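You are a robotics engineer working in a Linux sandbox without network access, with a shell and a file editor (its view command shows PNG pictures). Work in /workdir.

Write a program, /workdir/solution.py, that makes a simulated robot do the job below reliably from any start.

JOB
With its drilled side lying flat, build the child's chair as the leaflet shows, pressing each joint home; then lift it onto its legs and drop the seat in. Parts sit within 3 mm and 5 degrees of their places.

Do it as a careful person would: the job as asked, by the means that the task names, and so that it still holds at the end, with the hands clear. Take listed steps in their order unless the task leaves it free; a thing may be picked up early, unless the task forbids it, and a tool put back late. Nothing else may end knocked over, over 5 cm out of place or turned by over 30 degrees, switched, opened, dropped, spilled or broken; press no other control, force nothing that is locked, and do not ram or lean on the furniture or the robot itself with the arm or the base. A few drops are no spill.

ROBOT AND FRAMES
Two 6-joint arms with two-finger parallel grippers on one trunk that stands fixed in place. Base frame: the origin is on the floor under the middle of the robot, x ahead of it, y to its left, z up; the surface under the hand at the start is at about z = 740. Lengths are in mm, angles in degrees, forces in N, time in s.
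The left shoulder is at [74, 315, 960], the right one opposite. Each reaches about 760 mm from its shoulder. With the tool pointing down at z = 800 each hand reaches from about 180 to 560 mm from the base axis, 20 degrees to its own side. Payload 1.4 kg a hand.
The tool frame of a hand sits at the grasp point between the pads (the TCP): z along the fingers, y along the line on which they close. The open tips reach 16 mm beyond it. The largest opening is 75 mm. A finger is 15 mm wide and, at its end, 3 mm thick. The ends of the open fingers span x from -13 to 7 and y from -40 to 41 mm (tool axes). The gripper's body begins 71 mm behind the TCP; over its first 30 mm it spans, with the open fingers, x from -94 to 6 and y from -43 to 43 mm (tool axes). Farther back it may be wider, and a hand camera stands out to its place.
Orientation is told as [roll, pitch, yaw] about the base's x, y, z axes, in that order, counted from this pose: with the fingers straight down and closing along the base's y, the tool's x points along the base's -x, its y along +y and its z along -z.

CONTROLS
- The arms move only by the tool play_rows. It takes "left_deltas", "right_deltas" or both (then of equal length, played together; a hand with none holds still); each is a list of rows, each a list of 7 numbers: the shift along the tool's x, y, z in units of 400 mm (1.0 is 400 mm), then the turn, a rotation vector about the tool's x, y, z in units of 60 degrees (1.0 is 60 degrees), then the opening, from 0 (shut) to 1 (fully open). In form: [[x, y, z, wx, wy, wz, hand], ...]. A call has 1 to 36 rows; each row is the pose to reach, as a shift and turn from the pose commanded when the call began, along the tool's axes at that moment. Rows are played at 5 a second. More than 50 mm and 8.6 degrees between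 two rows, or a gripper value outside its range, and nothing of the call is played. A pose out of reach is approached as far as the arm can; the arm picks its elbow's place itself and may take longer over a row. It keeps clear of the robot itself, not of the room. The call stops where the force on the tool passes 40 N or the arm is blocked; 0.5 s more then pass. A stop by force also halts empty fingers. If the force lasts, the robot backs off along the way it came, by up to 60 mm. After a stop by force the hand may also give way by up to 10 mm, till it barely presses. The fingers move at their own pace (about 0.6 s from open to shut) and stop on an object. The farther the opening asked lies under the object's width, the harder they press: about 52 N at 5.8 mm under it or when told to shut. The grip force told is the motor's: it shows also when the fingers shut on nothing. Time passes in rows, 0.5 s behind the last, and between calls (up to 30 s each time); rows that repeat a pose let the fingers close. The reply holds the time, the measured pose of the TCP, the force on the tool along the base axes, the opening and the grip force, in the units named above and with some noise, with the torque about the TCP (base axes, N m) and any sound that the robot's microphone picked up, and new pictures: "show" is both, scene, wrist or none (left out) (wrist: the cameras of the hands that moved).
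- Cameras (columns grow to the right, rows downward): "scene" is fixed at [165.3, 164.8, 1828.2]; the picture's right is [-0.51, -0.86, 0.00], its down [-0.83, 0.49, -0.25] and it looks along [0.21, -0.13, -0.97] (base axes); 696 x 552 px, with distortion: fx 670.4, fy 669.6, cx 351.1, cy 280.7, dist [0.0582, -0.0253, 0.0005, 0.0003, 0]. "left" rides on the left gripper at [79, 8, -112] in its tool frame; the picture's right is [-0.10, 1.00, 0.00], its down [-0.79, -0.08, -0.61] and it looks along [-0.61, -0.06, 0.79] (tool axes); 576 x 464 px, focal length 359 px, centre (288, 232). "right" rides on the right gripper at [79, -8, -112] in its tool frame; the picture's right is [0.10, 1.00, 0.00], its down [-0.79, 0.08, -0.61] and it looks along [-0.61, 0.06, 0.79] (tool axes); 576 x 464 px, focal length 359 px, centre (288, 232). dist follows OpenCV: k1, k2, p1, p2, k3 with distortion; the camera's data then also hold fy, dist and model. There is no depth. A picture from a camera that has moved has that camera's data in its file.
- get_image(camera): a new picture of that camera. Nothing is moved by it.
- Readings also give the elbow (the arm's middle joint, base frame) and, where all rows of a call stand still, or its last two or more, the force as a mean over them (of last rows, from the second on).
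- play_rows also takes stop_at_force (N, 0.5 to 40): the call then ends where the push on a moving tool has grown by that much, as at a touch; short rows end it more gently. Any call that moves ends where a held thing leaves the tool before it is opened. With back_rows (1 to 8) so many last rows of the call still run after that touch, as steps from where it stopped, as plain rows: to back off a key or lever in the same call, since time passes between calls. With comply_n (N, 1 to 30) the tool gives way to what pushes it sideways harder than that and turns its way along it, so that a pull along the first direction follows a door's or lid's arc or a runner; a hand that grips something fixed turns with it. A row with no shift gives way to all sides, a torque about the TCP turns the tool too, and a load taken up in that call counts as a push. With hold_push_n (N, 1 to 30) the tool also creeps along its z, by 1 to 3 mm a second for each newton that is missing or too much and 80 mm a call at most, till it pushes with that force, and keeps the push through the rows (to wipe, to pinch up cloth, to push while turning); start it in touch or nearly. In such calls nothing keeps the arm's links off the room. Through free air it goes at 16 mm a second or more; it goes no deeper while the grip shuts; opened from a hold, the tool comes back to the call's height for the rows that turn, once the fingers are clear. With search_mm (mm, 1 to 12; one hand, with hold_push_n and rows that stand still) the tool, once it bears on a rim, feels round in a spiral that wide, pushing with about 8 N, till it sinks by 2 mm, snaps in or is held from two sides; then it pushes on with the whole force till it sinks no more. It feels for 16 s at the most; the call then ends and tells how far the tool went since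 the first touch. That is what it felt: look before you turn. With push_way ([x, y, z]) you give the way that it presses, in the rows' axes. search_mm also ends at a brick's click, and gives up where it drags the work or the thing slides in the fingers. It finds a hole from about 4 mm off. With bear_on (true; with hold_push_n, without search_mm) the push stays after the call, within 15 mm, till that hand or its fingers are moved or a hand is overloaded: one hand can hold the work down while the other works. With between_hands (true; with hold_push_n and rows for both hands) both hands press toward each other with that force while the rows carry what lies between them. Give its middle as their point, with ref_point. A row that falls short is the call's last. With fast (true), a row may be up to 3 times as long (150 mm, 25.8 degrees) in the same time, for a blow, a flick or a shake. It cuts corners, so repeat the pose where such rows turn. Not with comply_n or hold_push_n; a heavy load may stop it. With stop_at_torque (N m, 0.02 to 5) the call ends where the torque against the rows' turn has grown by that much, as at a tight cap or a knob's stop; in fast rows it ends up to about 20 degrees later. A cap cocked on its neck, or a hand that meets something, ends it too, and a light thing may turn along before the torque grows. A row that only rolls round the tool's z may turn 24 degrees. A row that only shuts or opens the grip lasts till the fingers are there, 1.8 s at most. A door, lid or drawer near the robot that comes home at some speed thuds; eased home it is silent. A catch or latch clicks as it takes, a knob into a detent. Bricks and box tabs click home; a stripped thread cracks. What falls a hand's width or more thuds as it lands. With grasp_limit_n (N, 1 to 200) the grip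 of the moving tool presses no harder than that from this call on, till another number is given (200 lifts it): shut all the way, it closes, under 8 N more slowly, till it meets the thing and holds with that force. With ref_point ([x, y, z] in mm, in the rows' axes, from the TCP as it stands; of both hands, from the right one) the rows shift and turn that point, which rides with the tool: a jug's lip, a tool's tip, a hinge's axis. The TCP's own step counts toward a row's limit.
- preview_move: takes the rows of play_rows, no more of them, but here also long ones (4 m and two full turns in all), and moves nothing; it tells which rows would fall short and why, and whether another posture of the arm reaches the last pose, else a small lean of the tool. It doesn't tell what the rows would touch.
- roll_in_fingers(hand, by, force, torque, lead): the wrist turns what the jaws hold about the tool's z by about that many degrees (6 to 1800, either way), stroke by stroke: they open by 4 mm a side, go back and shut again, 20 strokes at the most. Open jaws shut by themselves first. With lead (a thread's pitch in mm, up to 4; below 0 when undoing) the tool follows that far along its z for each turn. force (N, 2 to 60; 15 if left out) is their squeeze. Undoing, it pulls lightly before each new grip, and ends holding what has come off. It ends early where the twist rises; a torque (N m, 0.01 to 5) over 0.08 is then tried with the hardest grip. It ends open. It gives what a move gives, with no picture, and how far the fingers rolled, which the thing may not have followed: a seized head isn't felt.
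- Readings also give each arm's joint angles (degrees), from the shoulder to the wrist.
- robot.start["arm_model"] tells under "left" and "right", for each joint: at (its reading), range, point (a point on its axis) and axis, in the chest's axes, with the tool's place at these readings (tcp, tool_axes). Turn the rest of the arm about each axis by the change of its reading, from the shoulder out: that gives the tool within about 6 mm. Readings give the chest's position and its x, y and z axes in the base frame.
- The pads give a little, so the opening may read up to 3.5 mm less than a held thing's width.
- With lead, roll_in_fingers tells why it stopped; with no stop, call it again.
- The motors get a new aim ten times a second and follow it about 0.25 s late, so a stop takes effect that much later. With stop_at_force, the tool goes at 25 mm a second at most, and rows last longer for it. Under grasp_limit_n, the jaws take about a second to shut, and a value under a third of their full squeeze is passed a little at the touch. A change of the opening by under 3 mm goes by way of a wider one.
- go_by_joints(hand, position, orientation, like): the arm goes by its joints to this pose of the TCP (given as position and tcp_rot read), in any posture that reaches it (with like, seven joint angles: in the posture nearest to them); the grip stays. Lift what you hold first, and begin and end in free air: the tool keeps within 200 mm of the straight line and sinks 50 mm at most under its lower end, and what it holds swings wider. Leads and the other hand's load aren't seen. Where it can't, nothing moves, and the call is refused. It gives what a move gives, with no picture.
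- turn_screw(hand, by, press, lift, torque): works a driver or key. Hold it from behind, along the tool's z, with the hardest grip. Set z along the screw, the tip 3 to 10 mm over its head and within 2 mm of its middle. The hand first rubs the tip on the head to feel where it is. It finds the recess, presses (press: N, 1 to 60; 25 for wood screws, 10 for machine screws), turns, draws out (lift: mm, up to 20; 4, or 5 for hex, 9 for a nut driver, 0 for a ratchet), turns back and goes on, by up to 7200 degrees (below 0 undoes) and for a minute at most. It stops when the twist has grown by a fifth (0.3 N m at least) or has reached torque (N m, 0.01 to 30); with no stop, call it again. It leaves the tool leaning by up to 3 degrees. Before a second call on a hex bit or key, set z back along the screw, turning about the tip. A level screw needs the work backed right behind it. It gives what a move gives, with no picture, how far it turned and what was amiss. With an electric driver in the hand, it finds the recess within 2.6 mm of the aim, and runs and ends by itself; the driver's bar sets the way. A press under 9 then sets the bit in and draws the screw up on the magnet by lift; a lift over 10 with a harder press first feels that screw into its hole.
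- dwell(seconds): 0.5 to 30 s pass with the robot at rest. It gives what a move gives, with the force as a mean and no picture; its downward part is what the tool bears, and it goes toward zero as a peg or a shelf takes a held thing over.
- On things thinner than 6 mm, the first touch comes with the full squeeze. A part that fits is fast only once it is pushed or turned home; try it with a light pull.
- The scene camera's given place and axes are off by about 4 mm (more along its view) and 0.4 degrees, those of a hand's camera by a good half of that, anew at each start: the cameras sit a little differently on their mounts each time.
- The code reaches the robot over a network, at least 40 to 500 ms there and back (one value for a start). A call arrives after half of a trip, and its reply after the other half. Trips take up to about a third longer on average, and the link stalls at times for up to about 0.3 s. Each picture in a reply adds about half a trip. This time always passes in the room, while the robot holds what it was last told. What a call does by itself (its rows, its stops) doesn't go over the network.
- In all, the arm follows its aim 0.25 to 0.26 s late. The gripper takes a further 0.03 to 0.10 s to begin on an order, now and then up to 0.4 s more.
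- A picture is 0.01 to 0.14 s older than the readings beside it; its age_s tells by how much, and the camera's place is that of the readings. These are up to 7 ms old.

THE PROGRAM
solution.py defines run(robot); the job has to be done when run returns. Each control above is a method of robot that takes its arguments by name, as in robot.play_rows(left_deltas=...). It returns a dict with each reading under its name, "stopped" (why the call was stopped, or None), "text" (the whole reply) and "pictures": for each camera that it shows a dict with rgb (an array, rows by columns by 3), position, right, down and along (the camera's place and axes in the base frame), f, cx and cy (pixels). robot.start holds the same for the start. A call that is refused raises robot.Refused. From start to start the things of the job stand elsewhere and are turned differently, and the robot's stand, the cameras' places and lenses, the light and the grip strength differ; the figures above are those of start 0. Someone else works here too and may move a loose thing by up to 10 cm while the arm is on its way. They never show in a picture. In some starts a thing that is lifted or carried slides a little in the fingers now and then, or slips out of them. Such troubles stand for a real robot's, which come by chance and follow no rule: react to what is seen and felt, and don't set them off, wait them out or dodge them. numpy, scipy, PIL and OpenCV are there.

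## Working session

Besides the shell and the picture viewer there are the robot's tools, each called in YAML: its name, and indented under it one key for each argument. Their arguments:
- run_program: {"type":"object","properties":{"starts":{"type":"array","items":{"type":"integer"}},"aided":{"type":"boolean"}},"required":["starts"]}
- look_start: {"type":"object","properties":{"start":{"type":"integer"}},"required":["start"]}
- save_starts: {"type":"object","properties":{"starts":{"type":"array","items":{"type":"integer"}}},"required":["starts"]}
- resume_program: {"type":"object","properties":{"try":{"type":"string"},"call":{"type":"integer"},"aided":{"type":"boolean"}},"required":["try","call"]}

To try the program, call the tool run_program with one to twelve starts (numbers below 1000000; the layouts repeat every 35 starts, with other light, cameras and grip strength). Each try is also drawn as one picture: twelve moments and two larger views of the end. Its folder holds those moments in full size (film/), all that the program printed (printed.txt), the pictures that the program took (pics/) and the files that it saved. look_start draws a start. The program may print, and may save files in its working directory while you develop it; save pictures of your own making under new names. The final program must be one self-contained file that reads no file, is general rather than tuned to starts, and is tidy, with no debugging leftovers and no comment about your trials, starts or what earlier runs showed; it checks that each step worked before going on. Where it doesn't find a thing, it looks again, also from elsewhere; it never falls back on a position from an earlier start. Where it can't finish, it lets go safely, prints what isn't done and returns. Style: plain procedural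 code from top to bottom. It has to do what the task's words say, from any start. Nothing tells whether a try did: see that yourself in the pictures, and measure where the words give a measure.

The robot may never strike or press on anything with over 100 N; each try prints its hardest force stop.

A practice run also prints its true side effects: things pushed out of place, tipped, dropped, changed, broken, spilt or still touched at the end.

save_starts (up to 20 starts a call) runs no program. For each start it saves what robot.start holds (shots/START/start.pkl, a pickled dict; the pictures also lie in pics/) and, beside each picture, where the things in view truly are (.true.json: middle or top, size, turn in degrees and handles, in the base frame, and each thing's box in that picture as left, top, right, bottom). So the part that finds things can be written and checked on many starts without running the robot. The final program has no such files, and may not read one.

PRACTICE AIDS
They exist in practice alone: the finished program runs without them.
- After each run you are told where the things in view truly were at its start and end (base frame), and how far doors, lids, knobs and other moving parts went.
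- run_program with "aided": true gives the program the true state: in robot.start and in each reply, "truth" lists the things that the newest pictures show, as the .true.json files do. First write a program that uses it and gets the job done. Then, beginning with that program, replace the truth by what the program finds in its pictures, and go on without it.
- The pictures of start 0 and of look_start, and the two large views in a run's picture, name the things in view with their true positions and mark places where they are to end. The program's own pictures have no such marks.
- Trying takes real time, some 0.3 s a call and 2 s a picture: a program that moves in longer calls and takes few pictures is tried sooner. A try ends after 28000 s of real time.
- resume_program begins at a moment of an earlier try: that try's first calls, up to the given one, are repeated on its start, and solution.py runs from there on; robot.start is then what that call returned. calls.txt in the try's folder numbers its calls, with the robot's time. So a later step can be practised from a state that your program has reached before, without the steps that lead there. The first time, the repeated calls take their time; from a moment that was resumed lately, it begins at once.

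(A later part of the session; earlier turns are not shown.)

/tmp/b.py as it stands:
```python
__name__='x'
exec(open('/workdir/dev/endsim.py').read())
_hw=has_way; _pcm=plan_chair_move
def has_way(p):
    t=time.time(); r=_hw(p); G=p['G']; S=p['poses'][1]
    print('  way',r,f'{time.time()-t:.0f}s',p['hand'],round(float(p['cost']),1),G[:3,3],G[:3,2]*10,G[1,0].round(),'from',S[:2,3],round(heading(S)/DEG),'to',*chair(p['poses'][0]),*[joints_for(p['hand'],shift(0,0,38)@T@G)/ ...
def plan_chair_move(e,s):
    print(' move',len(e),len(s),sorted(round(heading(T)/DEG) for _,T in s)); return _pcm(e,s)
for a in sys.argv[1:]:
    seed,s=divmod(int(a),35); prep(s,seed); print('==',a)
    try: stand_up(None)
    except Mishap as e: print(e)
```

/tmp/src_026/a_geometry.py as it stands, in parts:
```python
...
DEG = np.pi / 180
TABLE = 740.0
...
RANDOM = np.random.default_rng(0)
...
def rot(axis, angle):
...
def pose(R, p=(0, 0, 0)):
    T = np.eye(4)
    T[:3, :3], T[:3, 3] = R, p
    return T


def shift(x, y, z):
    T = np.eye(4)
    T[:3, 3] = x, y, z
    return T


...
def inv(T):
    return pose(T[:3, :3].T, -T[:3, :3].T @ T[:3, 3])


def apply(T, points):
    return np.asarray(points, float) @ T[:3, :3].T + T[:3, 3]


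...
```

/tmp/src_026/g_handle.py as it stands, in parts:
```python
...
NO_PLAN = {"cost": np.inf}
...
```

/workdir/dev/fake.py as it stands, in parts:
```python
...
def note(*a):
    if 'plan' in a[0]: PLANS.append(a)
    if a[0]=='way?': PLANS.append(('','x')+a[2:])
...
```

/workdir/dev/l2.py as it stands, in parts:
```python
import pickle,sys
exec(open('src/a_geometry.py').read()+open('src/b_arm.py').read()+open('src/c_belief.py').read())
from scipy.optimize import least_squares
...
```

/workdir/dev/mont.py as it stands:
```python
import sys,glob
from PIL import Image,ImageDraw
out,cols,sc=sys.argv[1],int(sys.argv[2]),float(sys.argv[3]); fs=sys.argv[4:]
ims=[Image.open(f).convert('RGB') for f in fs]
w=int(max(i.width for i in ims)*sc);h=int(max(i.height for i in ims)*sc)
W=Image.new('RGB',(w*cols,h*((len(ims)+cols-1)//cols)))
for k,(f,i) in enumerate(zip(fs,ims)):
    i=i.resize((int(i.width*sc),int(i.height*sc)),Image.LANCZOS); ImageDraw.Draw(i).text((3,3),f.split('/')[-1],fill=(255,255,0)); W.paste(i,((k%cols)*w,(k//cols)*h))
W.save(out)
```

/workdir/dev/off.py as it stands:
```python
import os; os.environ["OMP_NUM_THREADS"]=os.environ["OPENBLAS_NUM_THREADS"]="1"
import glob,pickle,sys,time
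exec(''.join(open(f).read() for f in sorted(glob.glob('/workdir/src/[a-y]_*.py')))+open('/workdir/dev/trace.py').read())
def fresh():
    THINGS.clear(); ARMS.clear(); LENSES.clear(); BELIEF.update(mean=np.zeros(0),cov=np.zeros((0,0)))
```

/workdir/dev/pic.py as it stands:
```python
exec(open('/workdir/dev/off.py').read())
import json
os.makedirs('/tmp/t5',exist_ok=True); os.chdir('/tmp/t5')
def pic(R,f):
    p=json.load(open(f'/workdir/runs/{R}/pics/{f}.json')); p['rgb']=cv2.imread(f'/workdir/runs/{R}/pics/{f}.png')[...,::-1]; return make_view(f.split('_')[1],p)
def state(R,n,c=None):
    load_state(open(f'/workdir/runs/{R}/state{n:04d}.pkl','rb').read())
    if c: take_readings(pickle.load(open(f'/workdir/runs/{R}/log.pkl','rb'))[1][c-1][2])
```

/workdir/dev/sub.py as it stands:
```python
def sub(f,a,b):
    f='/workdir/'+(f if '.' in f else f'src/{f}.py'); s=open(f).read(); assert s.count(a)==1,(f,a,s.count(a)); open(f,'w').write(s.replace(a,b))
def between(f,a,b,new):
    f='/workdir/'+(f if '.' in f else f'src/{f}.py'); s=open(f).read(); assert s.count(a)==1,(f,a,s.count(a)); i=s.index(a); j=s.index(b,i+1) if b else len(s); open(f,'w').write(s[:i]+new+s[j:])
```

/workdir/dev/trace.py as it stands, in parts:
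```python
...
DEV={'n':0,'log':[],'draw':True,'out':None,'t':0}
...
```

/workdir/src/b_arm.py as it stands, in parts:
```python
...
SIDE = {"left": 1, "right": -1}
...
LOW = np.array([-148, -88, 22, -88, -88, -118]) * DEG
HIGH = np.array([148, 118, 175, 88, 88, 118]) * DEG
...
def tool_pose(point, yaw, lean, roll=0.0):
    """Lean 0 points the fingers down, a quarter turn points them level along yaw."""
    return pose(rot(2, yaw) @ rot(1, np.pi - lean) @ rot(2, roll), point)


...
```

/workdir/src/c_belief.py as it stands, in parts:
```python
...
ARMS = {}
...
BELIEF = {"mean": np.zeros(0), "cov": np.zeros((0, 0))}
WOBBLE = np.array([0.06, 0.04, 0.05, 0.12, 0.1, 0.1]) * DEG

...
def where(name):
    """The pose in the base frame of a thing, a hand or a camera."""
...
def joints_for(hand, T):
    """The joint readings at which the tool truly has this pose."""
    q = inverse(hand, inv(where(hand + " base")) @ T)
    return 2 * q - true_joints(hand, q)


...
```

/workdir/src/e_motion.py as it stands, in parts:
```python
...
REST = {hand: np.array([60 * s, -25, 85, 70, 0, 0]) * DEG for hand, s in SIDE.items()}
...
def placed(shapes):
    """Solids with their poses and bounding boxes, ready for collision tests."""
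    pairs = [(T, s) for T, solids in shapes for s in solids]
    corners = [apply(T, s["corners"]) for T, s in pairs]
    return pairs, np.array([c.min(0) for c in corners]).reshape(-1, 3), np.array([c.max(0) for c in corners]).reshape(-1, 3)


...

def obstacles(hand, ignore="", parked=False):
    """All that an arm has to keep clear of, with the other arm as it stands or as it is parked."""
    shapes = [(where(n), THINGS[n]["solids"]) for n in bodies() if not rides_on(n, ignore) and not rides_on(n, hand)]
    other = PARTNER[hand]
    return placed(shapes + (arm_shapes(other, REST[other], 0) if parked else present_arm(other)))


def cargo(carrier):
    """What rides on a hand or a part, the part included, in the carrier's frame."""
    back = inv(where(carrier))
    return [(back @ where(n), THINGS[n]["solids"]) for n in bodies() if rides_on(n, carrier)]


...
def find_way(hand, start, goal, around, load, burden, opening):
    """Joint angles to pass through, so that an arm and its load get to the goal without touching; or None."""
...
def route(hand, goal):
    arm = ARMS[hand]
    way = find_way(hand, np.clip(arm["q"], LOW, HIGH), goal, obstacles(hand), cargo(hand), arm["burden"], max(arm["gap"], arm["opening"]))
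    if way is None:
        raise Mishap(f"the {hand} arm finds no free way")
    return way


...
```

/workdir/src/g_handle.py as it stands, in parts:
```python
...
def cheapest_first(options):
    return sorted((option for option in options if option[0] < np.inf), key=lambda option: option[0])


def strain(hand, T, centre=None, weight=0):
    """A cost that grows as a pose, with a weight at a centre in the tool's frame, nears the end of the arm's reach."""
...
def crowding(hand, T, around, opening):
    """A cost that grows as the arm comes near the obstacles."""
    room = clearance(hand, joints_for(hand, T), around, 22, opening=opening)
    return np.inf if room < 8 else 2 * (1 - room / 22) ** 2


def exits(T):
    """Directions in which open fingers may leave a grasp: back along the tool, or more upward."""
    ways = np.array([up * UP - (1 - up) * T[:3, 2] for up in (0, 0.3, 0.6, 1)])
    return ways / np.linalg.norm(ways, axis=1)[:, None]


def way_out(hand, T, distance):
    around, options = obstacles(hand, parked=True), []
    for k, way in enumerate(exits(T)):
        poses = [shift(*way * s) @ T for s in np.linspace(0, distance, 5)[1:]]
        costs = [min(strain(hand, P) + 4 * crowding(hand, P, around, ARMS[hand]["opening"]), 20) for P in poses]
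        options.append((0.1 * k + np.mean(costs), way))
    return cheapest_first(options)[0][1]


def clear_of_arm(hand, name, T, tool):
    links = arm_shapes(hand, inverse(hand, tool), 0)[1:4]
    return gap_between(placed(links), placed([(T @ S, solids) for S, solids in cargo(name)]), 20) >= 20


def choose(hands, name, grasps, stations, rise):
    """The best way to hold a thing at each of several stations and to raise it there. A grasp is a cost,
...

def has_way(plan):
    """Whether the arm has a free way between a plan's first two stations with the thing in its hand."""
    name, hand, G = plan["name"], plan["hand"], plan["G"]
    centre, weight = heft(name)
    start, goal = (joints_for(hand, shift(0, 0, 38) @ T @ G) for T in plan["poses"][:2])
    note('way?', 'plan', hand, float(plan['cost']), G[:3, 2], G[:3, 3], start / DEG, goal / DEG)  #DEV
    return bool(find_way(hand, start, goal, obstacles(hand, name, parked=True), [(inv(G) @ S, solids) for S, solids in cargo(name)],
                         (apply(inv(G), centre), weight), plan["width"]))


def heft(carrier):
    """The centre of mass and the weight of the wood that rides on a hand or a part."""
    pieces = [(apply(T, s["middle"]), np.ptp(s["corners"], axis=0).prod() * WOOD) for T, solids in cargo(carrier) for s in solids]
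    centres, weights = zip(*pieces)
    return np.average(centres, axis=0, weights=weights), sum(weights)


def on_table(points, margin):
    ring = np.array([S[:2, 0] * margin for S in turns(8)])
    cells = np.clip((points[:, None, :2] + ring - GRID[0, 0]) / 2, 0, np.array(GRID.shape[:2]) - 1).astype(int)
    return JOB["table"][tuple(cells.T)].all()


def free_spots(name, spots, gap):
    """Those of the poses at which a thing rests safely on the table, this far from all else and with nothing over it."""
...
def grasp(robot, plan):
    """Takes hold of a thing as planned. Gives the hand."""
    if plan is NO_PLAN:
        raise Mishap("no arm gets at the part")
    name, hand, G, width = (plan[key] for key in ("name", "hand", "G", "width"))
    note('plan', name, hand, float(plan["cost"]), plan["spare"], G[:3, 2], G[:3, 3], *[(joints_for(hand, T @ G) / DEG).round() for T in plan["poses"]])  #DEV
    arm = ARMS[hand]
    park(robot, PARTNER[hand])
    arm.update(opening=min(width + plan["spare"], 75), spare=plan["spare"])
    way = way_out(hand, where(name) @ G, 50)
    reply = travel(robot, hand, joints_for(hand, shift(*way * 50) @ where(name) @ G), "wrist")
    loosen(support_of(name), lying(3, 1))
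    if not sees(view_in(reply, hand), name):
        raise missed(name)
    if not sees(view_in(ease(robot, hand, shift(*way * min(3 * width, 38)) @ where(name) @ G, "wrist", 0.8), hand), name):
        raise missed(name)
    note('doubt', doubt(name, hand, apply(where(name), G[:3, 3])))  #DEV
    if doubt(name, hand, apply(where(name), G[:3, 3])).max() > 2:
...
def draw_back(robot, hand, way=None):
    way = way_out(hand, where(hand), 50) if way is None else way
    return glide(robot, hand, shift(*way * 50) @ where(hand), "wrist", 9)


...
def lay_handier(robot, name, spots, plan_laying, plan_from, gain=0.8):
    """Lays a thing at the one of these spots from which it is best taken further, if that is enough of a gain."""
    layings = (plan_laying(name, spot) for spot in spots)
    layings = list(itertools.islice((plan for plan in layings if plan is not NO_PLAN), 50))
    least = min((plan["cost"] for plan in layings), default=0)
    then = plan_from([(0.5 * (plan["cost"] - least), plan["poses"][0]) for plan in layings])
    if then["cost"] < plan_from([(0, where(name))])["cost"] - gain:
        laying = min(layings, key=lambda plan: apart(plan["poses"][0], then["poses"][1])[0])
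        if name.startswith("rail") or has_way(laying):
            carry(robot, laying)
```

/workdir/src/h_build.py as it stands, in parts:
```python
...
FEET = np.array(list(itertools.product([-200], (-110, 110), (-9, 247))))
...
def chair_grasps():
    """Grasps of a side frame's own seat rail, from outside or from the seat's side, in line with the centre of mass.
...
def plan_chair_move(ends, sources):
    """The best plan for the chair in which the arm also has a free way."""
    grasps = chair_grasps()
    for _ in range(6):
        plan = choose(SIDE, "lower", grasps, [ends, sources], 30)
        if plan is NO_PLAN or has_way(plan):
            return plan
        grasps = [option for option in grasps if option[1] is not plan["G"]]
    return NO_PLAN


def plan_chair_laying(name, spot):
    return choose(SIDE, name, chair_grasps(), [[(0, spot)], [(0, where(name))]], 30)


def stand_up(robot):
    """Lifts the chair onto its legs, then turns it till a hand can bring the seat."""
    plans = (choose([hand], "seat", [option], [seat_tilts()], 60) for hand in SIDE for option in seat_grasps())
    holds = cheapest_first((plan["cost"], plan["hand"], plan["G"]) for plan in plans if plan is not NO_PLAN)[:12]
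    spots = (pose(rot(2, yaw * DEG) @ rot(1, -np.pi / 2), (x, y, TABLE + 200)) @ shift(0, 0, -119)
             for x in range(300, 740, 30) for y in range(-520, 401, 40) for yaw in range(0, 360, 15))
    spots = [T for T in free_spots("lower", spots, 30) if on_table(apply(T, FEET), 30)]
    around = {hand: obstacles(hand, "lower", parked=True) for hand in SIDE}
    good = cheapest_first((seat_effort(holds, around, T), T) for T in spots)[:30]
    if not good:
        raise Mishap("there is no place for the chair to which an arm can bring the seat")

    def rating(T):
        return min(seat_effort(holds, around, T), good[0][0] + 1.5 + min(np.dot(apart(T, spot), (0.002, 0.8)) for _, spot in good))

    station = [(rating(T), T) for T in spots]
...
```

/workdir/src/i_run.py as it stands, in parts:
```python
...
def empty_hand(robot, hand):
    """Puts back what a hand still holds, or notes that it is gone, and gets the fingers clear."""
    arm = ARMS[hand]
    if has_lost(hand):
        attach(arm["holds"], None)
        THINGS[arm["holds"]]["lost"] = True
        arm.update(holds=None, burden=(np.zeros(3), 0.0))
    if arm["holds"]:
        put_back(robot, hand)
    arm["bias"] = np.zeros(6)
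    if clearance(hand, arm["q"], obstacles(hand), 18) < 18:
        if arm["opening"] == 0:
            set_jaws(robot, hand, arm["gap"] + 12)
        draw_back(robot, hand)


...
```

```bash
cd /workdir; cat > /tmp/ed.py <<'F'
exec(open('/workdir/dev/sub.py').read())
between('g_handle','def has_way(','def heft(','''def has_way(plan):
    """Whether the arm has a free way from a plan's second station to the first with the thing, and on to its rest without."""
    name, hand, G = plan["name"], plan["hand"], plan["G"]
    (centre, weight), end = heft(name), plan["poses"][0]
    start, goal = (joints_for(hand, shift(0, 0, 38) @ T @ G) for T in plan["poses"][:2])
    note('way?', 'plan', hand, float(plan['cost']), G[:3, 2], G[:3, 3], start / DEG, goal / DEG)  #DEV
    if not find_way(hand, start, goal, obstacles(hand, name, parked=True), [(inv(G) @ S, solids) for S, solids in cargo(name)],
                    (apply(inv(G), centre), weight), plan["width"]):
        return False
    around = obstacles(hand, name, parked=True, more=[(end @ S, solids) for S, solids in cargo(name)])
    opening = plan["width"] + plan["spare"]
    start = joints_for(hand, shift(*way_out(hand, end @ G, around, opening) * 50) @ end @ G)
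    return bool(find_way(hand, np.clip(start, LOW, HIGH), REST[hand], around, [], NO_BURDEN, opening))


''')
sub('e_motion','def obstacles(hand, ignore="", parked=False):','def obstacles(hand, ignore="", parked=False, more=()):')
sub('e_motion','return placed(shapes + (arm_shapes','return placed(shapes + list(more) + (arm_shapes')
between('g_handle','def way_out(','def clear_of_arm(','''def way_out(hand, T, around, opening):
    options = []
    for k, way in enumerate(exits(T)):
        poses = [shift(*way * s) @ T for s in np.linspace(0, 50, 5)[1:]]
        costs = [min(strain(hand, P) + 4 * crowding(hand, P, around, opening), 20) for P in poses]
        options.append((0.1 * k + np.mean(costs), way))
    return cheapest_first(options)[0][1]


''')
sub('g_handle','way = way_out(hand, where(name) @ G, 50)','way = way_out(hand, where(name) @ G, obstacles(hand, parked=True), arm["opening"])')
sub('g_handle','''    way = way_out(hand, where(hand), 50) if way is None else way
''','''    if way is None:
        way = way_out(hand, where(hand), obstacles(hand, parked=True), ARMS[hand]["opening"])
''')
for f in ('c_belief','g_handle','i_run'):
    p=f'/workdir/src/{f}.py'; s=open(p).read(); open(p,'w').write(s.replace('(np.zeros(3), 0.0)','NO_BURDEN'))
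sub('c_belief','WOBBLE = np','NO_BURDEN = (np.zeros(3), 0.0)\nWOBBLE = np')
sub('h_build','[ends, sources], 30)','[ends, sources], 38)')
sub('h_build','''    return choose(SIDE, name, chair_grasps(), [[(0, spot)], [(0, where(name))]], 30)
''','''    across_leg = [(0.5 + abs(lean) / 100, tool_pose((-9, -96, 238), yaw, lean * DEG), 28) for yaw in (0, np.pi) for lean in range(-30, 31, 15)]
    return choose(SIDE, name, chair_grasps() + across_leg, [[(0, spot)], [(0, where(name))]], 38)
''')
sub('h_build','''    spots = (pose(rot(2, yaw * DEG) @ rot(1, -np.pi / 2), (x, y, TABLE + 200)) @ shift(0, 0, -119)
             for x in range(300, 740, 30) for y in range(-520, 401, 40) for yaw in range(0, 360, 15))
    spots = [T for T in free_spots("lower", spots, 30) if on_table(apply(T, FEET), 30)]
''','''    spots = (pose(rot(2, yaw) @ rot(1, -np.pi / 2), (x, y, TABLE + 200)) @ shift(0, 0, -119)
             for x, y, yaw in RANDOM.uniform((300, -500, -np.pi), (680, 420, np.pi), (14000, 3)))
    spots = list(free_spots("lower", (T for T in spots if on_table(apply(T, FEET), 30)), 26))
''')
sub('h_build','good[0][0] + 1.5 + min(','good[0][0] + 3 + min(')
sub('g_handle','if plan is not NO_PLAN), 50))','if plan is not NO_PLAN), 70))')
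F
python3 /tmp/ed.py; time (python3 /tmp/b.py 3 5 > /tmp/o1.txt 2>&1 & python3 /tmp/b.py 7 8 > /tmp/o2.txt 2>&1; wait); cat /tmp/o1.txt /tmp/o2.txt
```

```text
== 3
 move 783 70 [-119, -116, -112, -111, -111, -108, -95, -92, -88, -87, -84, -82, -82, -80, -80, -79, -77, -76, -75, -74, -74, -72, -72, -71, -69, -69, -68, -68, -64, -64, -62, -62, -61, -59, -57, -55, -55, -53, -53, -50, -50, -47, -43, -42, -40, -39, -37, -35, -34, -32, -29, -27, -26, -23, -15, -8, -5, -5, -5, -2, -2, 0, 1, 6, 7, 9, 11, 11, 17, 21]
  way True 2s left 1.7 [-28. -34. 238.] [ 0. -5. -8.] 1.0 from [323.  38.] 7 to [543. -43.] 37 [-47.   9.  88.  57.  19.  34.] [-64.  66.  67. -42. -68.  91.]
 move 783 1 [0]
  way True 3s right 7.4 [-28. -34. 238.] [ 0.  6. -8.] -1.0 from [416. -58.] 0 to [547. -18.] 303 [ 23.  14.  82.  67. -35. -60.] [ 62.  58.  83. -50.  80. -88.]
  way True 0s right 0.4 [-28. -34. 238.] [ 0.  6. -8.] -1.0 from [416. -58.] 0 to [323.  38.] 7 [ 23.  14.  82.  67. -35. -60.] [ 43.   8.  91.  56. -30. -45.]
 move 783 1 [7]
  way True 2s left 1.7 [-28. -34. 238.] [ 0. -5. -8.] 1.0 from [323.  38.] 7 to [543. -43.] 37 [-47.   9.  88.  57.  19.  34.] [-64.  66.  67. -42. -68.  91.]
 move 0 1 [37]
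== 5
 move 732 70 [-129, -118, -114, -112, -106, -102, -102, -100, -98, -98, -97, -97, -95, -93, -92, -92, -90, -90, -90, -89, -89, -87, -87, -86, -86, -85, -85, -81, -80, -77, -77, -72, -72, -70, -68, -67, -60, -59, -58, -55, -54, -51, -44, -41, -28, -27, -25, -19, -18, -16, -15, -14, -14, -14, -12, -9, -8, -7, -5, -5, -2, -2, 0, 2, 4, 5, 7, 11, 14, 16]
  way True 3s left 5.6 [-28. -34. 238.] [ 0.  6. -8.] -1.0 from [ 399. -112.] -98 to [ 378. -116.] 228 [-58.  33.  58.  61. -33. -39.] [-19.  47. 108. -65.  70. -87.]
 move 732 1 [6]
  way True 1s right 0.7 [-28. -34. 238.] [ 0.  6. -8.] -1.0 from [383. -93.] 6 to [ 399. -112.] 262 [ 18.   8.  89.  76. -41. -75.] [45.  5. 94. 56. 29. 44.]
 move 732 1 [-98]
  way True 1s left 5.6 [-28. -34. 238.] [ 0.  6. -8.] -1.0 from [ 399. -112.] -98 to [ 378. -116.] 228 [-58.  33.  58.  61. -33. -39.] [-19.  47. 108. -65.  70. -87.]
 move 357 1 [-132]
  way False 13s left 6.6 [-28. -34. 238.] [ 0.  6. -8.] -1.0 from [ 298. -204.] -132 to [375. -74.] 220 [-19.  47. 108. -65.  70. -87.] [-15.  51.  99. -61.  82. -87.]
the chair stands where no arm can bring the seat
== 7
 move 728 70 [-111, -104, -104, -100, -99, -98, -96, -93, -91, -90, -89, -89, -87, -87, -86, -84, -81, -76, -76, -74, -73, -73, -72, -71, -70, -70, -63, -62, -58, -55, -54, -51, -50, -50, -48, -37, -34, -30, -27, -21, -20, -14, -13, -12, -11, -11, -11, -11, -11, -10, -8, -4, -1, -1, 1, 3, 3, 4, 4, 4, 4, 5, 6, 7, 7, 8, 9, 9, 11, 19]
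  way True 1s left 6.0 [-28. -34. 238.] [ 0.  6. -8.] -1.0 from [467. -71.] -100 to [ 385. -121.] 229 [-47.  32.  58.  54. -24. -32.] [-19.  47. 106. -65.  72. -92.]
 move 728 1 [3]
  way True 2s right 0.7 [-28. -34. 238.] [ 0.  6. -8.] -1.0 from [417. -89.] 3 to [467. -71.] 260 [ 17.  14.  81.  75. -40. -70.] [42. 23. 69. 61. 28. 45.]
 move 728 1 [-100]
  way True 2s left 6.0 [-28. -34. 238.] [ 0.  6. -8.] -1.0 from [467. -71.] -100 to [ 385. -121.] 229 [-47.  32.  58.  54. -24. -32.] [-19.  47. 106. -65.  72. -92.]
 move 400 1 [-131]
  way True 0s left 7.1 [-28. -34. 238.] [ 0.  6. -8.] -1.0 from [ 306. -210.] -131 to [ 364. -102.] 218 [-19.  47. 106. -65.  72. -92.] [-18.  51.  97. -61.  83. -92.]
 move 370 1 [-142]
  way False 41s right 3.8 [-26. -26.   0.] [-8. -5. -0.] 1.0 from [ 271. -175.] -142 to [441. -68.] 88 [  25.   -3.  114.   78.  -33. -104.] [44. 52. 36. 69. 21. 43.]
  way False 44s right 3.8 [-26. -26.   0.] [-8. -6. -0.] 1.0 from [ 271. -175.] -142 to [441. -68.] 88 [  23.   -1.  113.   80.  -36. -108.] [45. 46. 48. 61. 24. 43.]
the chair stands where no arm can bring the seat
== 8
 move 744 70 [-131, -130, -119, -116, -111, -110, -108, -108, -107, -106, -99, -94, -91, -91, -89, -88, -87, -86, -86, -84, -82, -82, -80, -77, -77, -76, -75, -75, -72, -72, -69, -69, -67, -66, -65, -60, -58, -57, -57, -56, -55, -49, -48, -44, -44, -37, -37, -34, -29, -28, -27, -24, -20, -18, -18, -18, -15, -15, -14, -12, -10, -8, -4, -3, 0, 10, 12, 13, 16, 16]
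  way True 2s right 2.2 [-28. -34. 238.] [ -0.   1. -10.] 1.0 from [ 374. -336.] -37 to [483. 196.] 87 [-21.  -5. 101.  82.  -8. 109.] [ 25.  64.  70. -44. -72.  95.]
 move 744 1 [0]
  way True 4s right 7.7 [-28. -34. 238.] [ 0.  6. -8.] -1.0 from [ 380. -137.] 0 to [ 507. -104.] 300 [ 13.   3.  94.  74. -40. -71.] [ 62.  45. 110. -65.  80. -86.]
  way True 2s right 0.8 [-28. -34. 238.] [ 0.  6. -8.] -1.0 from [ 380. -137.] 0 to [ 374. -336.] 323 [ 13.   3.  94.  74. -40. -71.] [-22.  -8. 105.  73. -39. -69.]
 move 744 1 [-37]
  way True 4s right 2.1 [-28. -34. 238.] [ -0.   1. -10.] 1.0 from [ 374. -336.] -37 to [483. 196.] 87 [-21.  -5. 101.  82.  -8. 109.] [ 25.  64.  70. -44. -72.  95.]
 move 0 1 [87]
real	4m33.091s
user	7m34.462s
sys	0m0.512s
```

```bash
cd /workdir; cat > /tmp/ed.py <<'F'
exec(open('/workdir/dev/sub.py').read())
sub('h_build','''[(0.5 + abs(lean) / 100, tool_pose((-9, -96, 238), yaw, lean * DEG), 28) for yaw in (0, np.pi) for lean in range(-30, 31, 15)]''',
'''[(0.5 + abs(lean) / 100, tool_pose((3 + max(lean, 0) / 8, -96, 240), 0, lean * DEG), 28) for lean in (-15, 0, 15, 30)]''')
F
python3 /tmp/ed.py; time (timeout 200 python3 /tmp/b.py 3 5 > /tmp/o1.txt 2>&1 & timeout 200 python3 /tmp/b.py 7 8 > /tmp/o2.txt 2>&1; wait); cat /tmp/o1.txt /tmp/o2.txt
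```

```text
== 3
 move 783 70 [-119, -116, -112, -111, -111, -108, -95, -92, -88, -87, -84, -82, -82, -80, -80, -79, -76, -75, -74, -72, -72, -71, -69, -68, -68, -64, -64, -62, -62, -61, -59, -57, -55, -55, -53, -53, -50, -47, -43, -42, -40, -39, -37, -35, -34, -32, -29, -27, -23, -15, -12, -9, -8, -5, -5, -5, -2, -2, 0, 1, 6, 7, 9, 11, 11, 17, 21, 29, 31, 45]
  way True 2s left 1.7 [-28. -34. 238.] [ 0. -5. -8.] 1.0 from [323.  38.] 7 to [543. -43.] 37 [-47.   9.  88.  57.  19.  34.] [-64.  66.  67. -42. -68.  91.]
 move 783 1 [0]
  way True 3s right 7.4 [-28. -34. 238.] [ 0.  6. -8.] -1.0 from [416. -58.] 0 to [547. -18.] 303 [ 23.  14.  82.  67. -35. -60.] [ 62.  58.  83. -50.  80. -88.]
  way True 0s right 0.4 [-28. -34. 238.] [ 0.  6. -8.] -1.0 from [416. -58.] 0 to [323.  38.] 7 [ 23.  14.  82.  67. -35. -60.] [ 43.   8.  91.  56. -30. -45.]
 move 783 1 [7]
  way True 2s left 1.7 [-28. -34. 238.] [ 0. -5. -8.] 1.0 from [323.  38.] 7 to [543. -43.] 37 [-47.   9.  88.  57.  19.  34.] [-64.  66.  67. -42. -68.  91.]
 move 0 1 [37]
== 5
 move 732 70 [-129, -118, -114, -112, -106, -102, -102, -100, -98, -98, -97, -95, -92, -92, -90, -90, -89, -89, -87, -87, -86, -86, -85, -85, -81, -80, -77, -72, -72, -70, -68, -67, -60, -59, -58, -55, -54, -51, -44, -41, -32, -28, -27, -25, -19, -18, -16, -15, -14, -14, -14, -9, -8, -7, -5, -5, -2, -2, 0, 2, 4, 5, 7, 11, 14, 16, 29, 32, 34, 37]
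  way True 2s left 1.8 [-26. -26. 238.] [-8. -6. -0.] 1.0 from [ 344. -126.] 37 to [475. 221.] 104 [-41.  43.  93. -46.  63. -87.] [-27.  35.  70.  46. -26. -32.]
 move 732 1 [6]
  way True 0s right 1.4 [  5. -96. 240.] [  3.   0. -10.] 0.0 from [383. -93.] 6 to [ 344. -126.] 37 [19. 15. 76. 77.  1. 12.] [ 17.  17.  74.  78.  -7. -21.]
 move 732 1 [37]
  way True 3s left 1.4 [-26. -26. 238.] [-8. -6. -0.] 1.0 from [ 344. -126.] 37 to [475. 221.] 104 [-41.  43.  93. -46.  63. -87.] [-27.  35.  70.  46. -26. -32.]
 move 0 1 [104]
== 7
 move 728 70 [-111, -104, -104, -100, -99, -98, -93, -91, -90, -89, -89, -87, -87, -86, -84, -81, -76, -74, -73, -73, -72, -71, -70, -70, -63, -62, -58, -55, -54, -51, -50, -48, -37, -34, -30, -27, -21, -20, -13, -12, -11, -11, -11, -11, -10, -8, -4, -1, -1, 3, 4, 4, 4, 4, 5, 6, 7, 7, 8, 9, 9, 11, 19, 19, 25, 31, 33, 36, 43, 44]
  way True 3s left 1.9 [-26. -26. 238.] [-8. -6. -0.] 1.0 from [ 344. -131.] 36 to [469. 223.] 103 [-41.  43.  91. -46.  66. -92.] [-27.  32.  73.  43. -23. -35.]
 move 728 1 [3]
  way True 0s right 1.5 [  5. -96. 240.] [  3.   0. -10.] 0.0 from [417. -89.] 3 to [ 344. -131.] 36 [18. 22. 66. 79.  2. 16.] [ 15.  15.  75.  77.  -7. -18.]
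 move 728 1 [36]
  way True 2s left 1.5 [-26. -26. 238.] [-8. -6. -0.] 1.0 from [ 344. -131.] 36 to [469. 223.] 103 [-41.  43.  91. -46.  66. -92.] [-27.  32.  73.  43. -23. -35.]
 move 0 1 [103]
== 8
 move 744 70 [-131, -130, -119, -116, -111, -110, -108, -108, -107, -106, -99, -94, -91, -91, -89, -88, -87, -86, -86, -82, -80, -77, -77, -76, -75, -75, -72, -72, -69, -69, -67, -66, -65, -60, -58, -57, -57, -56, -55, -49, -48, -44, -37, -37, -34, -29, -27, -24, -20, -18, -18, -18, -15, -15, -8, -4, -3, 8, 10, 12, 13, 16, 16, 22, 23, 26, 33, 37, 46, 60]
  way True 1s left 1.6 [-26. -26. 238.] [-8. -6. -0.] 1.0 from [ 343. -131.] 46 to [487. 174.] 96 [-42.  38.  99. -49.  58. -91.] [-32.  39.  62.  47. -20. -33.]
 move 744 1 [0]
  way True 4s right 7.7 [-28. -34. 238.] [ 0.  6. -8.] -1.0 from [ 380. -137.] 0 to [ 507. -104.] 300 [ 13.   3.  94.  74. -40. -71.] [ 62.  45. 110. -65.  80. -86.]
  way True 0s right 1.2 [  5. -96. 240.] [  3.   0. -10.] 0.0 from [ 380. -137.] 0 to [ 343. -131.] 46 [14.  9. 83. 73.  2. 16.] [ 19.  19.  70.  77.  -8. -24.]
 move 744 1 [46]
  way True 1s left 1.3 [-26. -26. 238.] [-8. -6. -0.] 1.0 from [ 343. -131.] 46 to [487. 174.] 96 [-42.  38.  99. -49.  58. -91.] [-32.  39.  62.  47. -20. -33.]
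 move 0 1 [96]
real	2m48.239s
user	5m10.703s
sys	0m0.391s
```

```bash
cd /workdir; for d in runs/02[346]_*; do echo $d; awk '/STEP stand_up/{f=1} f' $d/notes.txt | grep -E "\] plan lower|hover|\] down" | cut -c1-210; done
```

```text
runs/023_start0
[0s c0] plan lower left 0.32 [ 0.   -0.53 -0.85] [-28. -34. 238.] [-43.  13.  91.  43.  -4.  -9.] [-47.  26.  72.  55.  22.  37.]
[1498s c7] hover [-3.9  -7.75 39.22 -1.03  0.34 -0.7 ] |lower T[367, 49, 787] y-36 t1 d[ 1.5 -0.3  1.2]
[1505s c9] down [-0.87 -4.04  1.74 -0.51  0.08  0.12] |lower T[365, 55, 750] y-35 t0 d[ 2.2 -1.7  0.7]
[1512s c12] plan lower left 1.21 [-0.91 -0.   -0.41] [-30.  96. 119.] [ -1.  12. 106.  61. -25. -93.] [-14.  43. 113.  63.  59. -48.]
[1566s c21] hover [37.15 -3.47 -1.76 -0.2   1.47 -0.27] |lower T[483, 442, 976] y0 t89 d[ 0.5 -1.2  1.2]
[1572s c23] down [ 3.55 -1.22 -1.23  0.37 -0.16  0.71] |lower T[481, 440, 941] y0 t90 d[0.2 0.2 2.6]
runs/024_start37
[1459s c441] plan lower left 0.32 [ 0.   -0.53 -0.85] [-28. -34. 238.] [-41.  26.  73.  49.  -1.  -3.] [-42.  22.  78.  57.  23.  42.]
[1519s c448] hover [-2.4  -6.21 44.25 -1.26  0.17 -0.68] |lower T[413, 24, 793] y-39 t1 d[1.3 1.6 0.3]
[1526s c450] down [-1.09 -2.43  1.86 -0.47  0.01 -0.22] |lower T[409, 27, 750] y-39 t0 d[3.1 2.  0.9]
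[1535s c453] plan lower left 1.64 [-0.85  0.   -0.53] [-30.  96. 119.] [ -6.  15. 104.  65. -33. -98.] [-17.  48.  94.  71.  52. -53.]
[1594s c462] hover [39.12 -2.4  -2.99  0.04  1.8  -0.38] |lower T[480, 440, 977] y0 t88 d[2.4 2.  2.1]
[1600s c464] down [ 3.36 -0.91 -0.9   0.13 -0.1   0.69] |lower T[479, 437, 940] y0 t90 d[1.9 2.9 3.4]
runs/024_start41
runs/024_start43
[1788s c516] plan lower right 0.45 [ 0.    0.64 -0.77] [-28. -34. 238.] [ 49.  -9. 116.  37.  20.  22.] [ 10.  12.  93.  61. -37. -71.]
[1857s c524] hover [ 1.52  5.3  44.07  0.92  0.    0.2 ] |lower T[352, -93, 793] y-163 t1 d[-3.5 -1.5  0.1]
[1864s c526] down [-0.2   3.25  2.89  0.43 -0.    0.02] |lower T[348, -91, 751] y-163 t0 d[-1.9 -2.5  0.9]
[1872s c529] plan lower right 1.94 [-0.91 -0.   -0.41] [-30.  96. 119.] [ 39.  28.  85.  47. -14. -37.] [ 15.  54.  85.  48. -66.  79.]
[1941s c539] hover [44.17 -8.68  0.72 -2.12 -1.13 -3.07] |lower T[523, 73, 982] y-17 t91 d[-4.  -1.   2.2]
[1949s c541] down [ 5.48 -2.28 -1.01 -0.11 -0.55  0.58] |lower T[515, 78, 943] y-15 t91 d[-1.7 -2.7  2.5]
runs/024_start46
runs/024_start48
[1547s c463] plan lower left 0.76 [ 0.   -0.53 -0.85] [-28. -34. 238.] [-44.  16.  88.  44.  -6. -11.] [-46.  41.  47.  67.  25.  44.]
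[1619s c471] hover [-2.08 -7.59 44.37 -1.63  0.6   0.28] |lower T[373, 44, 792] y-30 t2 d[-3.5  3.1  1.4]
[1627s c473] down [-1.83 -5.09  2.34 -0.72  0.24 -0.07] |lower T[369, 45, 750] y-31 t1 d[-1.5  3.6  1.3]
[1635s c476] plan lower left 1.29 [-0.96 -0.   -0.28] [-30.  96. 119.] [ -0.  12. 106.  56. -15. -74.] [-16.  48. 112.  62.  69. -43.]
[1686s c483] hover [34.7  -4.11  1.56 -0.42  1.49 -0.92] |lower T[520, 389, 973] y-16 t89 d[-5.6  3.4  1.7]
[1693s c485] down [ 2.75 -0.86 -1.    0.21 -0.06  0.78] |lower T[517, 392, 940] y-15 t90 d[-5.1  3.7  2.7]
runs/024_start50
[1537s c469] plan lower right 0.44 [ 0.    0.64 -0.77] [-28. -34. 238.] [ 28.  -8. 116.  39.  22.  31.] [ 18.  13.  91.  61. -39. -65.]
[1605s c477] hover [-1.14  2.6  40.35  0.31  0.22  0.11] |lower T[400, -212, 788] y171 t0 d[9.9 0.2 1.4]
[1611s c479] down [-0.2   2.76  1.44  0.4   0.23  0.  ] |lower T[400, -212, 750] y171 t0 d[ 9.9 -0.8  0.4]
[1620s c482] plan lower right 1.16 [-0.85  0.   -0.53] [-30.  96. 119.] [ 41.  34.  79.  37. -11. -15.] [ -9.  48.  91.  41. -59.  92.]
[1686s c491] hover [107.   -34.49  -5.26  -4.58  -0.33   8.37] |lower T[597, 87, 965] y-35 t90 d[ 5.   3.4 82. ]
[1698s c493] down [129.72 -18.34 -22.84  -0.72 -14.79   8.94] |lower T[605, 112, 965] y-34 t90 d[ -8.2   1.7 104.7]
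[1731s c498] hover [-34.47 -26.5   70.39  -8.06  10.41  -1.64] |lower T[402, -144, 811] y123 t16 d[-17.  -30.6   8.4]
[1742s c500] down [-11.48 -21.05   7.5   -4.38   2.75   0.28] |lower T[408, -124, 755] y124 t2 d[-21.2 -74.2   1.5]
[1747s c502] hover [ -3.58 -30.03  33.18  -6.89  -0.31  -0.05] |lower T[396, -134, 775] y124 t7 d[-19.3 -70.6   7.1]
[1756s c504] down [ -7.14 -10.84   2.71  -1.86   1.59   0.69] |lower T[416, -127, 752] y125 t1 d[-19.8 -77.1  -0.3]
[1817s c513] plan lower right 0.63 [ 0.    0.64 -0.77] [-28. -34. 238.] [ 51.  20.  83.  46. -29. -36.] [ 28.  -8. 116.  39.  21.  30.]
[1891s c520] plan lower left 0.59 [ 0.    0.64 -0.77] [-28. -34. 238.] [-37.  34.  62.  65.  38.  57.] [-46.  35.  63.  42.   3.  -1.]
[1951s c527] hover [ 4.67  2.7  40.27  0.32 -0.41  0.02] |lower T[356, -70, 788] y78 t0 d[ 7.  -0.7  1.3]
[1958s c529] down [-0.13  2.46  1.91  0.34  0.02  0.1 ] |lower T[361, -69, 749] y78 t0 d[ 6.8 -2.4  1.9]
[1966s c532] plan lower right 1.18 [ 0.   -0.53 -0.85] [-28. -34. 238.] [  1.  64.  81. -54. -57.  91.] [ 32.  20.  82.  56. -24. -40.]
[2031s c541] hover [47.48  0.47 -2.43  0.07  0.67  1.26] |lower T[590, 122, 984] y0 t89 d[ 9.5 -0.6  3.5]
[2038s c543] down [ 4.9  -1.74 -0.6  -0.12 -0.23  0.38] |lower T[594, 118, 940] y0 t90 d[7.7 1.6 4.9]
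runs/024_start52
[1315s c452] plan lower left 1.5 [ 0.   -0.53 -0.85] [-28. -34. 238.] [-32.  66.  75. -48. -74.  86.] [-43.  38.  54.  66.  26.  41.]
[1394s c462] hover [42.79  5.98 -2.41  0.94  1.51  1.91] |lower T[622, 395, 980] y-14 t88 d[3.7 3.8 2.8]
[1400s c464] down [ 3.04  1.77 -1.16  0.34 -0.18 -0.01] |lower T[626, 392, 940] y-15 t90 d[3.4 4.5 3. ]
runs/024_start55
runs/026_start36
[1608s c453] plan lower left 0.41 17 [ 0.   -0.53 -0.85] [-28. -34. 238.] [-45.  25.  74.  46.  -6. -12.] [-51.  38.  53.  59.  20.  34.]
[1675s c460] hover [ -7.22 -13.7   40.17  -1.49   0.7   -0.48] |lower T[409, 0, 788] y-33 t2 d[-2.  -1.6  1.2]
[1683s c462] down [-1.14 -6.26  4.54 -0.93  0.33  0.03] |lower T[404, 10, 751] y-33 t1 d[ 0.  -2.4  2.5]
[1691s c465] plan lower left 1.87 17 [-0.81 -0.59 -0.  ] [-26.  -26.  238.5] [-33.  25.  91.  34. -26. -43.] [-22.  34. 120. -67.  65. -92.]
[1748s c476] hover [32.02 -3.55  0.61 -0.33  1.56  0.01] |lower T[394, 316, 970] y15 t89 d[-1.2 -0.7  2. ]
[1755s c478] down [ 4.73 -1.75 -0.7  -0.27 -0.03  0.5 ] |lower T[392, 317, 942] y15 t90 d[-1.3 -0.9  2.7]
runs/026_start37
[1769s c499] plan lower left 0.33 17 [ 0.   -0.53 -0.85] [-28. -34. 238.] [-51.  32.  63.  56. -14. -26.] [-40.  22.  79.  58.  24.  44.]
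[1842s c508] hover [-6.84 -3.76 41.27 -0.75  0.52 -0.44] |lower T[367, -34, 790] y-23 t1 d[1.1 1.6 0.3]
[1849s c510] down [-2.08 -3.85  1.98 -0.52  0.28  0.18] |lower T[368, -29, 750] y-22 t0 d[2.  0.9 1. ]
[1857s c513] plan lower right 1.82 17 [ 0.   -0.53 -0.85] [-28. -34. 238.] [ 13.  58.  95. -64. -60.  89.] [43. 19. 82. 63. 29. 59.]
[1921s c523] hover [45.04 -1.29  1.59 -0.32  0.71  1.55] |lower T[449, 192, 982] y15 t89 d[1.9 1.7 3. ]
[1928s c525] down [ 3.72  0.02 -0.56 -0.14 -0.1   0.41] |lower T[446, 194, 940] y15 t90 d[3.  1.5 3.7]
runs/026_start38
[1660s c466] plan lower left 0.37 17 [ 0.   -0.53 -0.85] [-28. -34. 238.] [-51.  23.  76.  61. -26. -53.] [-47.  28.  70.  58.  22.  38.]
[1732s c474] hover [-6.18 -3.51 41.95 -0.48  1.16 -0.03] |lower T[332, 12, 790] y5 t1 d[-4.2  0.1  1. ]
[1738s c476] down [-4.89 -6.74  6.18 -1.17  0.8  -0.21] |lower T[334, 15, 754] y5 t1 d[-3.1 -1.4  1.2]
[1746s c479] plan lower right 1.17 17 [ 0.   -0.41 -0.91] [-28. -34. 238.] [  6.  66.  75. -56. -59.  92.] [49. 21. 76. 59. 17. 43.]
[1788s c485] plan lower right 2.24 17 [ 0.   -0.41 -0.91] [-28. -34. 238.] [  6.  66.  75. -56. -60.  92.] [48. 22. 76. 59. 17. 43.]
[1848s c491] plan lower right 1.73 17 [ 0.   -0.41 -0.91] [-28. -34. 238.] [  6.  66.  75. -56. -60.  92.] [48. 22. 76. 59. 17. 43.]
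[1926s c499] plan lower right 1.47 17 [ 0.   -0.41 -0.91] [-28. -34. 238.] [  6.  66.  74. -56. -60.  92.] [48. 22. 76. 60. 17. 43.]
[2011s c508] plan lower right 3.25 17 [ 0.   -0.28 -0.96] [-28. -34. 238.] [  5.  71.  63. -50. -68.  92.] [46. 29. 65. 69. 11. 42.]
[2068s c513] plan lower right 1.97 17 [ 0.   -0.28 -0.96] [-28. -34. 238.] [  5.  72.  63. -50. -68.  92.] [45. 28. 65. 69. 11. 42.]
runs/026_start39
[1516s c432] plan lower left 0.42 17 [ 0.   -0.53 -0.85] [-28. -34. 238.] [-46.  34.  60.  53.  -9. -19.] [-53.  38.  53.  61.  19.  30.]
[1578s c439] hover [-5.82 -6.38 39.37 -0.78  0.5  -0.86] |lower T[413, -21, 787] y-29 t1 d[2.7 4.7 1.4]
[1584s c441] down [-2.02 -4.81  3.58 -0.74  0.38 -0.01] |lower T[411, -16, 750] y-28 t1 d[5.1 3.8 2.6]
[1592s c444] plan lower left 1.71 17 [-0.81 -0.59 -0.  ] [-26.  -26.  238.5] [-36.  22.  96.  36. -27. -47.] [-25.  36. 116. -64.  56. -94.]
[1651s c454] hover [34.08 -1.9   1.11 -0.25  0.97  0.  ] |lower T[359, 310, 973] y15 t89 d[2.3 4.4 1.1]
[1657s c456] down [ 3.58 -0.5  -1.29  0.05 -0.14  0.38] |lower T[357, 311, 942] y15 t90 d[2.4 5.3 1.6]
runs/026_start40
[1646s c485] plan lower right 1.82 17 [-0.    0.14 -0.99] [-28. -34. 238.] [ 28.  76.  53. -42. -70.  94.] [ 19.   8.  96.  73.  -7. 108.]
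[1717s c494] hover [44.31 -6.75 -2.16 -0.94  1.01  1.13] |lower T[485, 362, 982] y-1 t89 d[ 1.8 -0.8  2.3]
[1724s c496] down [ 6.04 -3.19 -0.12 -0.48 -0.34  0.79] |lower T[475, 362, 941] y0 t90 d[ 8.2 -2.9  5. ]
runs/026_start41
[1571s c482] plan lower left 1.36 17 [ 0.   -0.53 -0.85] [-28. -34. 238.] [-29.  63.  82. -54. -73.  86.] [-42.  31.  65.  62.  23.  40.]
[1648s c491] hover [41.3   1.25 -1.69  0.35  1.27  0.72] |lower T[631, 440, 979] y-14 t89 d[-1.  -3.1  2.3]
[1654s c493] down [ 3.15 -0.83  0.02 -0.02 -0.05  0.2 ] |lower T[632, 438, 941] y-15 t90 d[-0.4 -3.3  2.2]
runs/026_start44
[1509s c476] plan lower left 2.03 17 [ 0.   -0.53 -0.85] [-28. -34. 238.] [-37.  58.  91. -56. -80.  88.] [-45.  38.  54.  65.  24.  41.]
[1597s c486] hover [46.81 12.27 -2.41  1.92  0.83  1.45] |lower T[553, 391, 984] y-12 t89 d[6.6 9.4 2.8]
[1603s c488] down [ 5.19  1.03 -0.53  0.12 -0.34 -0.11] |lower T[564, 386, 942] y-14 t90 d[5.9 9.7 3.2]
runs/026_start46
[1507s c447] plan lower left 0.43 17 [ 0.   -0.53 -0.85] [-28. -34. 238.] [-58.  29.  66.  63. -28. -56.] [-42.  15.  86.  52.  23.  42.]
[1578s c455] hover [-10.34  -4.26  44.32  -0.65   2.04  -0.42] |lower T[315, -41, 792] y1 t2 d[-2.9 -3.1  1.3]
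[1586s c457] down [-3.12 -4.62  2.79 -0.63  0.47  0.13] |lower T[313, -34, 750] y1 t1 d[-0.7 -2.9  1.8]
[1594s c460] plan lower right 1.19 17 [ 0.   -0.53 -0.85] [-28. -34. 238.] [ 17.  59.  92. -58. -57.  93.] [43. 10. 95. 55. 20. 41.]
[1654s c470] hover [49.53  8.62 -2.07  1.25  0.3   1.79] |lower T[411, 238, 987] y17 t89 d[-0.7 -3.3  2.5]
[1660s c472] down [ 4.68 -0.02 -0.52  0.09 -0.26  0.23] |lower T[421, 239, 940] y15 t90 d[-1.9 -3.5  4.7]
runs/026_start50
[1732s c492] plan lower right 0.86 17 [ 0.    0.64 -0.77] [-28. -34. 238.] [ 17.  -1. 107.  70. -41. -81.] [ 19.  14.  90.  61. -39. -65.]
[1785s c498] hover [52.61 18.68 57.04  4.03 -6.69 -1.51] |lower T[374, -79, 806] y-81 t8 d[2.2 0.8 0. ]
[1794s c500] down [-1.3   0.78  1.26  0.17  0.13  0.18] |lower T[321, -107, 749] y-79 t0 d[5.8 0.9 1.3]
[1802s c503] plan lower left 1.86 17 [ 0.   -0.53 -0.85] [-28. -34. 238.] [-63.  79.  46. -32. -75.  85.] [-59.  35.  60.  55.  13.  15.]
[1869s c513] hover [44.37 -0.2  -2.58 -0.57  1.79  0.51] |lower T[617, 46, 982] y-45 t88 d[ 9.1 -0.2  2.4]
[1876s c515] down [ 4.43  0.66 -0.64  0.21 -0.24 -0.11] |lower T[615, 46, 940] y-45 t90 d[ 9.1 -0.9  4.4]
runs/026_start55
[1474s c446] plan lower left 1.17 17 [ 0.   -0.53 -0.85] [-28. -34. 238.] [-48.  43.  46.  63. -11. -17.] [-43.  38.  54.  67.  22.  43.]
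[1531s c454] hover [-1.51  0.48 38.29 -0.01  0.13  0.04] |lower T[412, -25, 787] y-88 t0 d[-0.7 -0.1  0.1]
[1537s c456] down [ 2.07 -1.23  3.9  -0.35 -0.18 -0.01] |lower T[415, -25, 752] y-88 t0 d[-0.1 -1.8  0.7]
[1551s c461] plan lower left 0.76 17 [ 0.   -0.53 -0.85] [-28. -34. 238.] [-47.  28.  71.  52.  -7.  -9.] [-42.  37.  55.  66.  23.  44.]
[1627s c470] hover [ 0.48  2.26 43.42 -0.26  0.48  0.18] |lower T[375, 4, 793] y-34 t0 d[ 0.   0.1 -0.6]
[1633s c472] down [ 0.64 -2.41  0.89 -0.34  0.01  0.03] |lower T[377, 2, 749] y-34 t0 d[ 2.  -0.4  0.9]
[1640s c475] plan lower left 1.79 17 [-0.81 -0.59 -0.  ] [-26.  -26.  238.5] [-20.  26.  93.  30. -12. -14.] [-25.  35. 118. -62.  63. -89.]
[1709s c485] hover [43.24  2.95 -4.51  0.65  0.08  0.84] |lower T[473, 402, 981] y1 t90 d[4.1 1.5 2.2]
[1716s c487] down [ 4.44  0.35 -0.21  0.2  -0.22  0.54] |lower T[476, 398, 941] y0 t90 d[3.6 1.2 3.4]
```

```bash
cd /workdir; grep -E "c49[2-9]\]|c500\]" runs/026_start50/notes.txt | cut -c1-220; cat > /tmp/b2.py <<'F'
exec(open('/workdir/dev/pic.py').read())
np.set_printoptions(precision=1)
R='026_start50'; log=pickle.load(open(f'/workdir/runs/{R}/log.pkl','rb'))[1]
for c in range(495,502):
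    state(R,492,c); r=log[c-1][2]; print(c,ARMS['right']['q']/DEG,where('right')[:3,3],r['right_force'],r['right_finger_gap'],[ (t['centre'],t['yaw'],t['tilt']) for t in r.get('truth',[]) if 'side' in t['name']])
F
python3 /tmp/b2.py; ls runs/026_start50/film | head -20
```

```text
[1732s c492]   view 231 right 8 
[1732s c492] pressed [-0.24  0.03  0.4  -0.03 -0.04  0.19]
[1732s c492] CHECKPOINT press_joints
[1732s c492] STEP stand_up ()
[1732s c492] way? plan left 2.06 [ 0.   -0.53 -0.85] [-28. -34. 238.] [-62.95  73.87  47.3  -28.59 -74.92  85.44] [-58.48  37.73  46.01  65.73  12.91  15.37]
[1732s c492] way? plan right 5.24 [ 0.    0.64 -0.77] [-28. -34. 238.] [ 58.07  48.63  99.1  -52.53  77.94 -84.34] [ 18.62  14.93  80.64  70.29 -38.89 -65.  ]
[1732s c492] plan lower right 0.86 17 [ 0.    0.64 -0.77] [-28. -34. 238.] [ 17.  -1. 107.  70. -41. -81.] [ 19.  14.  90.  61. -39. -65.]
[1766s c493]   view 232 right 3 tray:0.68
[1769s c494] ease right [ 1.44 -0.1  -1.24] [ 0.02  0.27 -0.08 -0.13  0.03 -0.13] bias [ 0.09 -0.21  0.35 -0.44  0.09  0.01] F [2.5 0.2 2.2]
[1769s c494]   view 233 right 3 tray:0.67
[1769s c494] doubt [0.2  0.4  0.32]
[1773s c495] ease right [ 0.16 -0.67 -1.49] [ 0.06 -0.02  0.28 -0.24  0.21  0.1 ] bias [ 0.08 -0.21  0.31 -0.4   0.06 -0.  ] F [ 0.5  0.2 -1.5]
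[1775s c496] grasped lower 35.6 |lower T[420, -75, 749] y-90 t0 d[ 6.2 -0.2  0.1]
[1778s c497]   view 234 right 5 lower:1.00
[1778s c497] lifted |lower T[419, -75, 789] y-90 t0 d[ 5.9 -0.4  1.1] [ 397.69 -110.1  1026.87] [-2.6  0.4 -8.4] (array([ 74.72, -18.69,  90.53]), np.float64(9.217781856))
[1785s c498]   view 235 right 4 lower:0.60 tray:0.15
[1785s c498] hover [52.61 18.68 57.04  4.03 -6.69 -1.51] |lower T[374, -79, 806] y-81 t8 d[2.2 0.8 0. ]
[1792s c499] ease right [-1.31  0.69  1.19] [ 0.05 -0.09 -0.06  0.24 -0.39  0.4 ] bias [ 0.05 -0.15  0.35 -0.57  0.34 -0.28] F [-0.6 -0.6 -8.8]
[1794s c500] ease right [-0.64 -0.15  1.21] [-0.1   0.06 -0.28  0.56 -0.21 -0.35] bias [ 0.05 -0.15  0.35 -0.57  0.34 -0.28] F [-0.6 -0.4 -8.8]
[1794s c500] down [-1.3   0.78  1.26  0.17  0.13  0.18] |lower T[321, -107, 749] y-79 t0 d[5.8 0.9 1.3]
495 [ 18.7  14.4  90.4  61.1 -38.7 -64.8] [ 398.1 -109.   985.5] [0.5, 0.2, -1.5] 52.9 [([420.0, -75.0, 749.0], -90.0, 0)]
496 [ 18.6  14.4  90.4  61.1 -38.8 -64.8] [ 398.2 -109.1  985.5] [-3.1, -0.5, 0.8] 35.6 [([420.0, -75.0, 749.0], -90.0, 0)]
497 [ 18.6  14.9  80.2  70.6 -38.9 -64.8] [ 397.8 -108.6 1027.5] [-2.6, 0.4, -8.4] 35.6 [([419.0, -75.0, 789.0], -90.0, 0)]
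498 [ 16.3  -1.1  97.   73.3 -42.2 -80.6] [ 331.  -138.4 1035.4] [4.9, 1.0, -5.5] 35.6 [([374.0, -79.0, 806.0], -81.0, 8)]
499 [ 18.   -0.3 101.   76.1 -39.4 -80.7] [ 306.2 -145.2 1007.4] [-0.6, -0.6, -8.8] 35.6 [([319.0, -106.0, 769.0], -79.0, 0)]
500 [ 17.9  -0.3 105.5  71.9 -39.2 -81.4] [ 307.  -146.4  987.4] [-0.6, -0.4, -8.8] 35.6 [([321.0, -107.0, 749.0], -79.0, 0)]
501 [ 17.8  -0.2 105.6  71.8 -38.9 -81.4] [ 307.3 -147.2  986.1] [1.7, -1.1, -0.2] 35.6 [([322.0, -108.0, 749.0], -79.0, 0)]
00_0s.png
01_100s.png
02_215s.png
03_420s.png
04_825s.png
05_1099s.png
06_1510s.png
07_2011s.png
08_2126s.png
09_2181s.png
10_2236s.png
11_2239s.png
```

```bash
cd /workdir; ls runs/026_start50 | grep -v -E "^v[0-9]|^state"; python3 dev/mont.py v/m.png 3 0.8 runs/026_start50/film/07_2011s.png runs/026_start50/film/11_2239s.png runs/026_start50/v235_right.jpg runs/026_start50/v236_right.jpg runs/026_start50/v237_left.jpg runs/026_start50/film/06*
```

```text
calls.txt
film
film.png
log.pkl
notes.txt
pics
printed.txt
solution.py
survey.pkl
```

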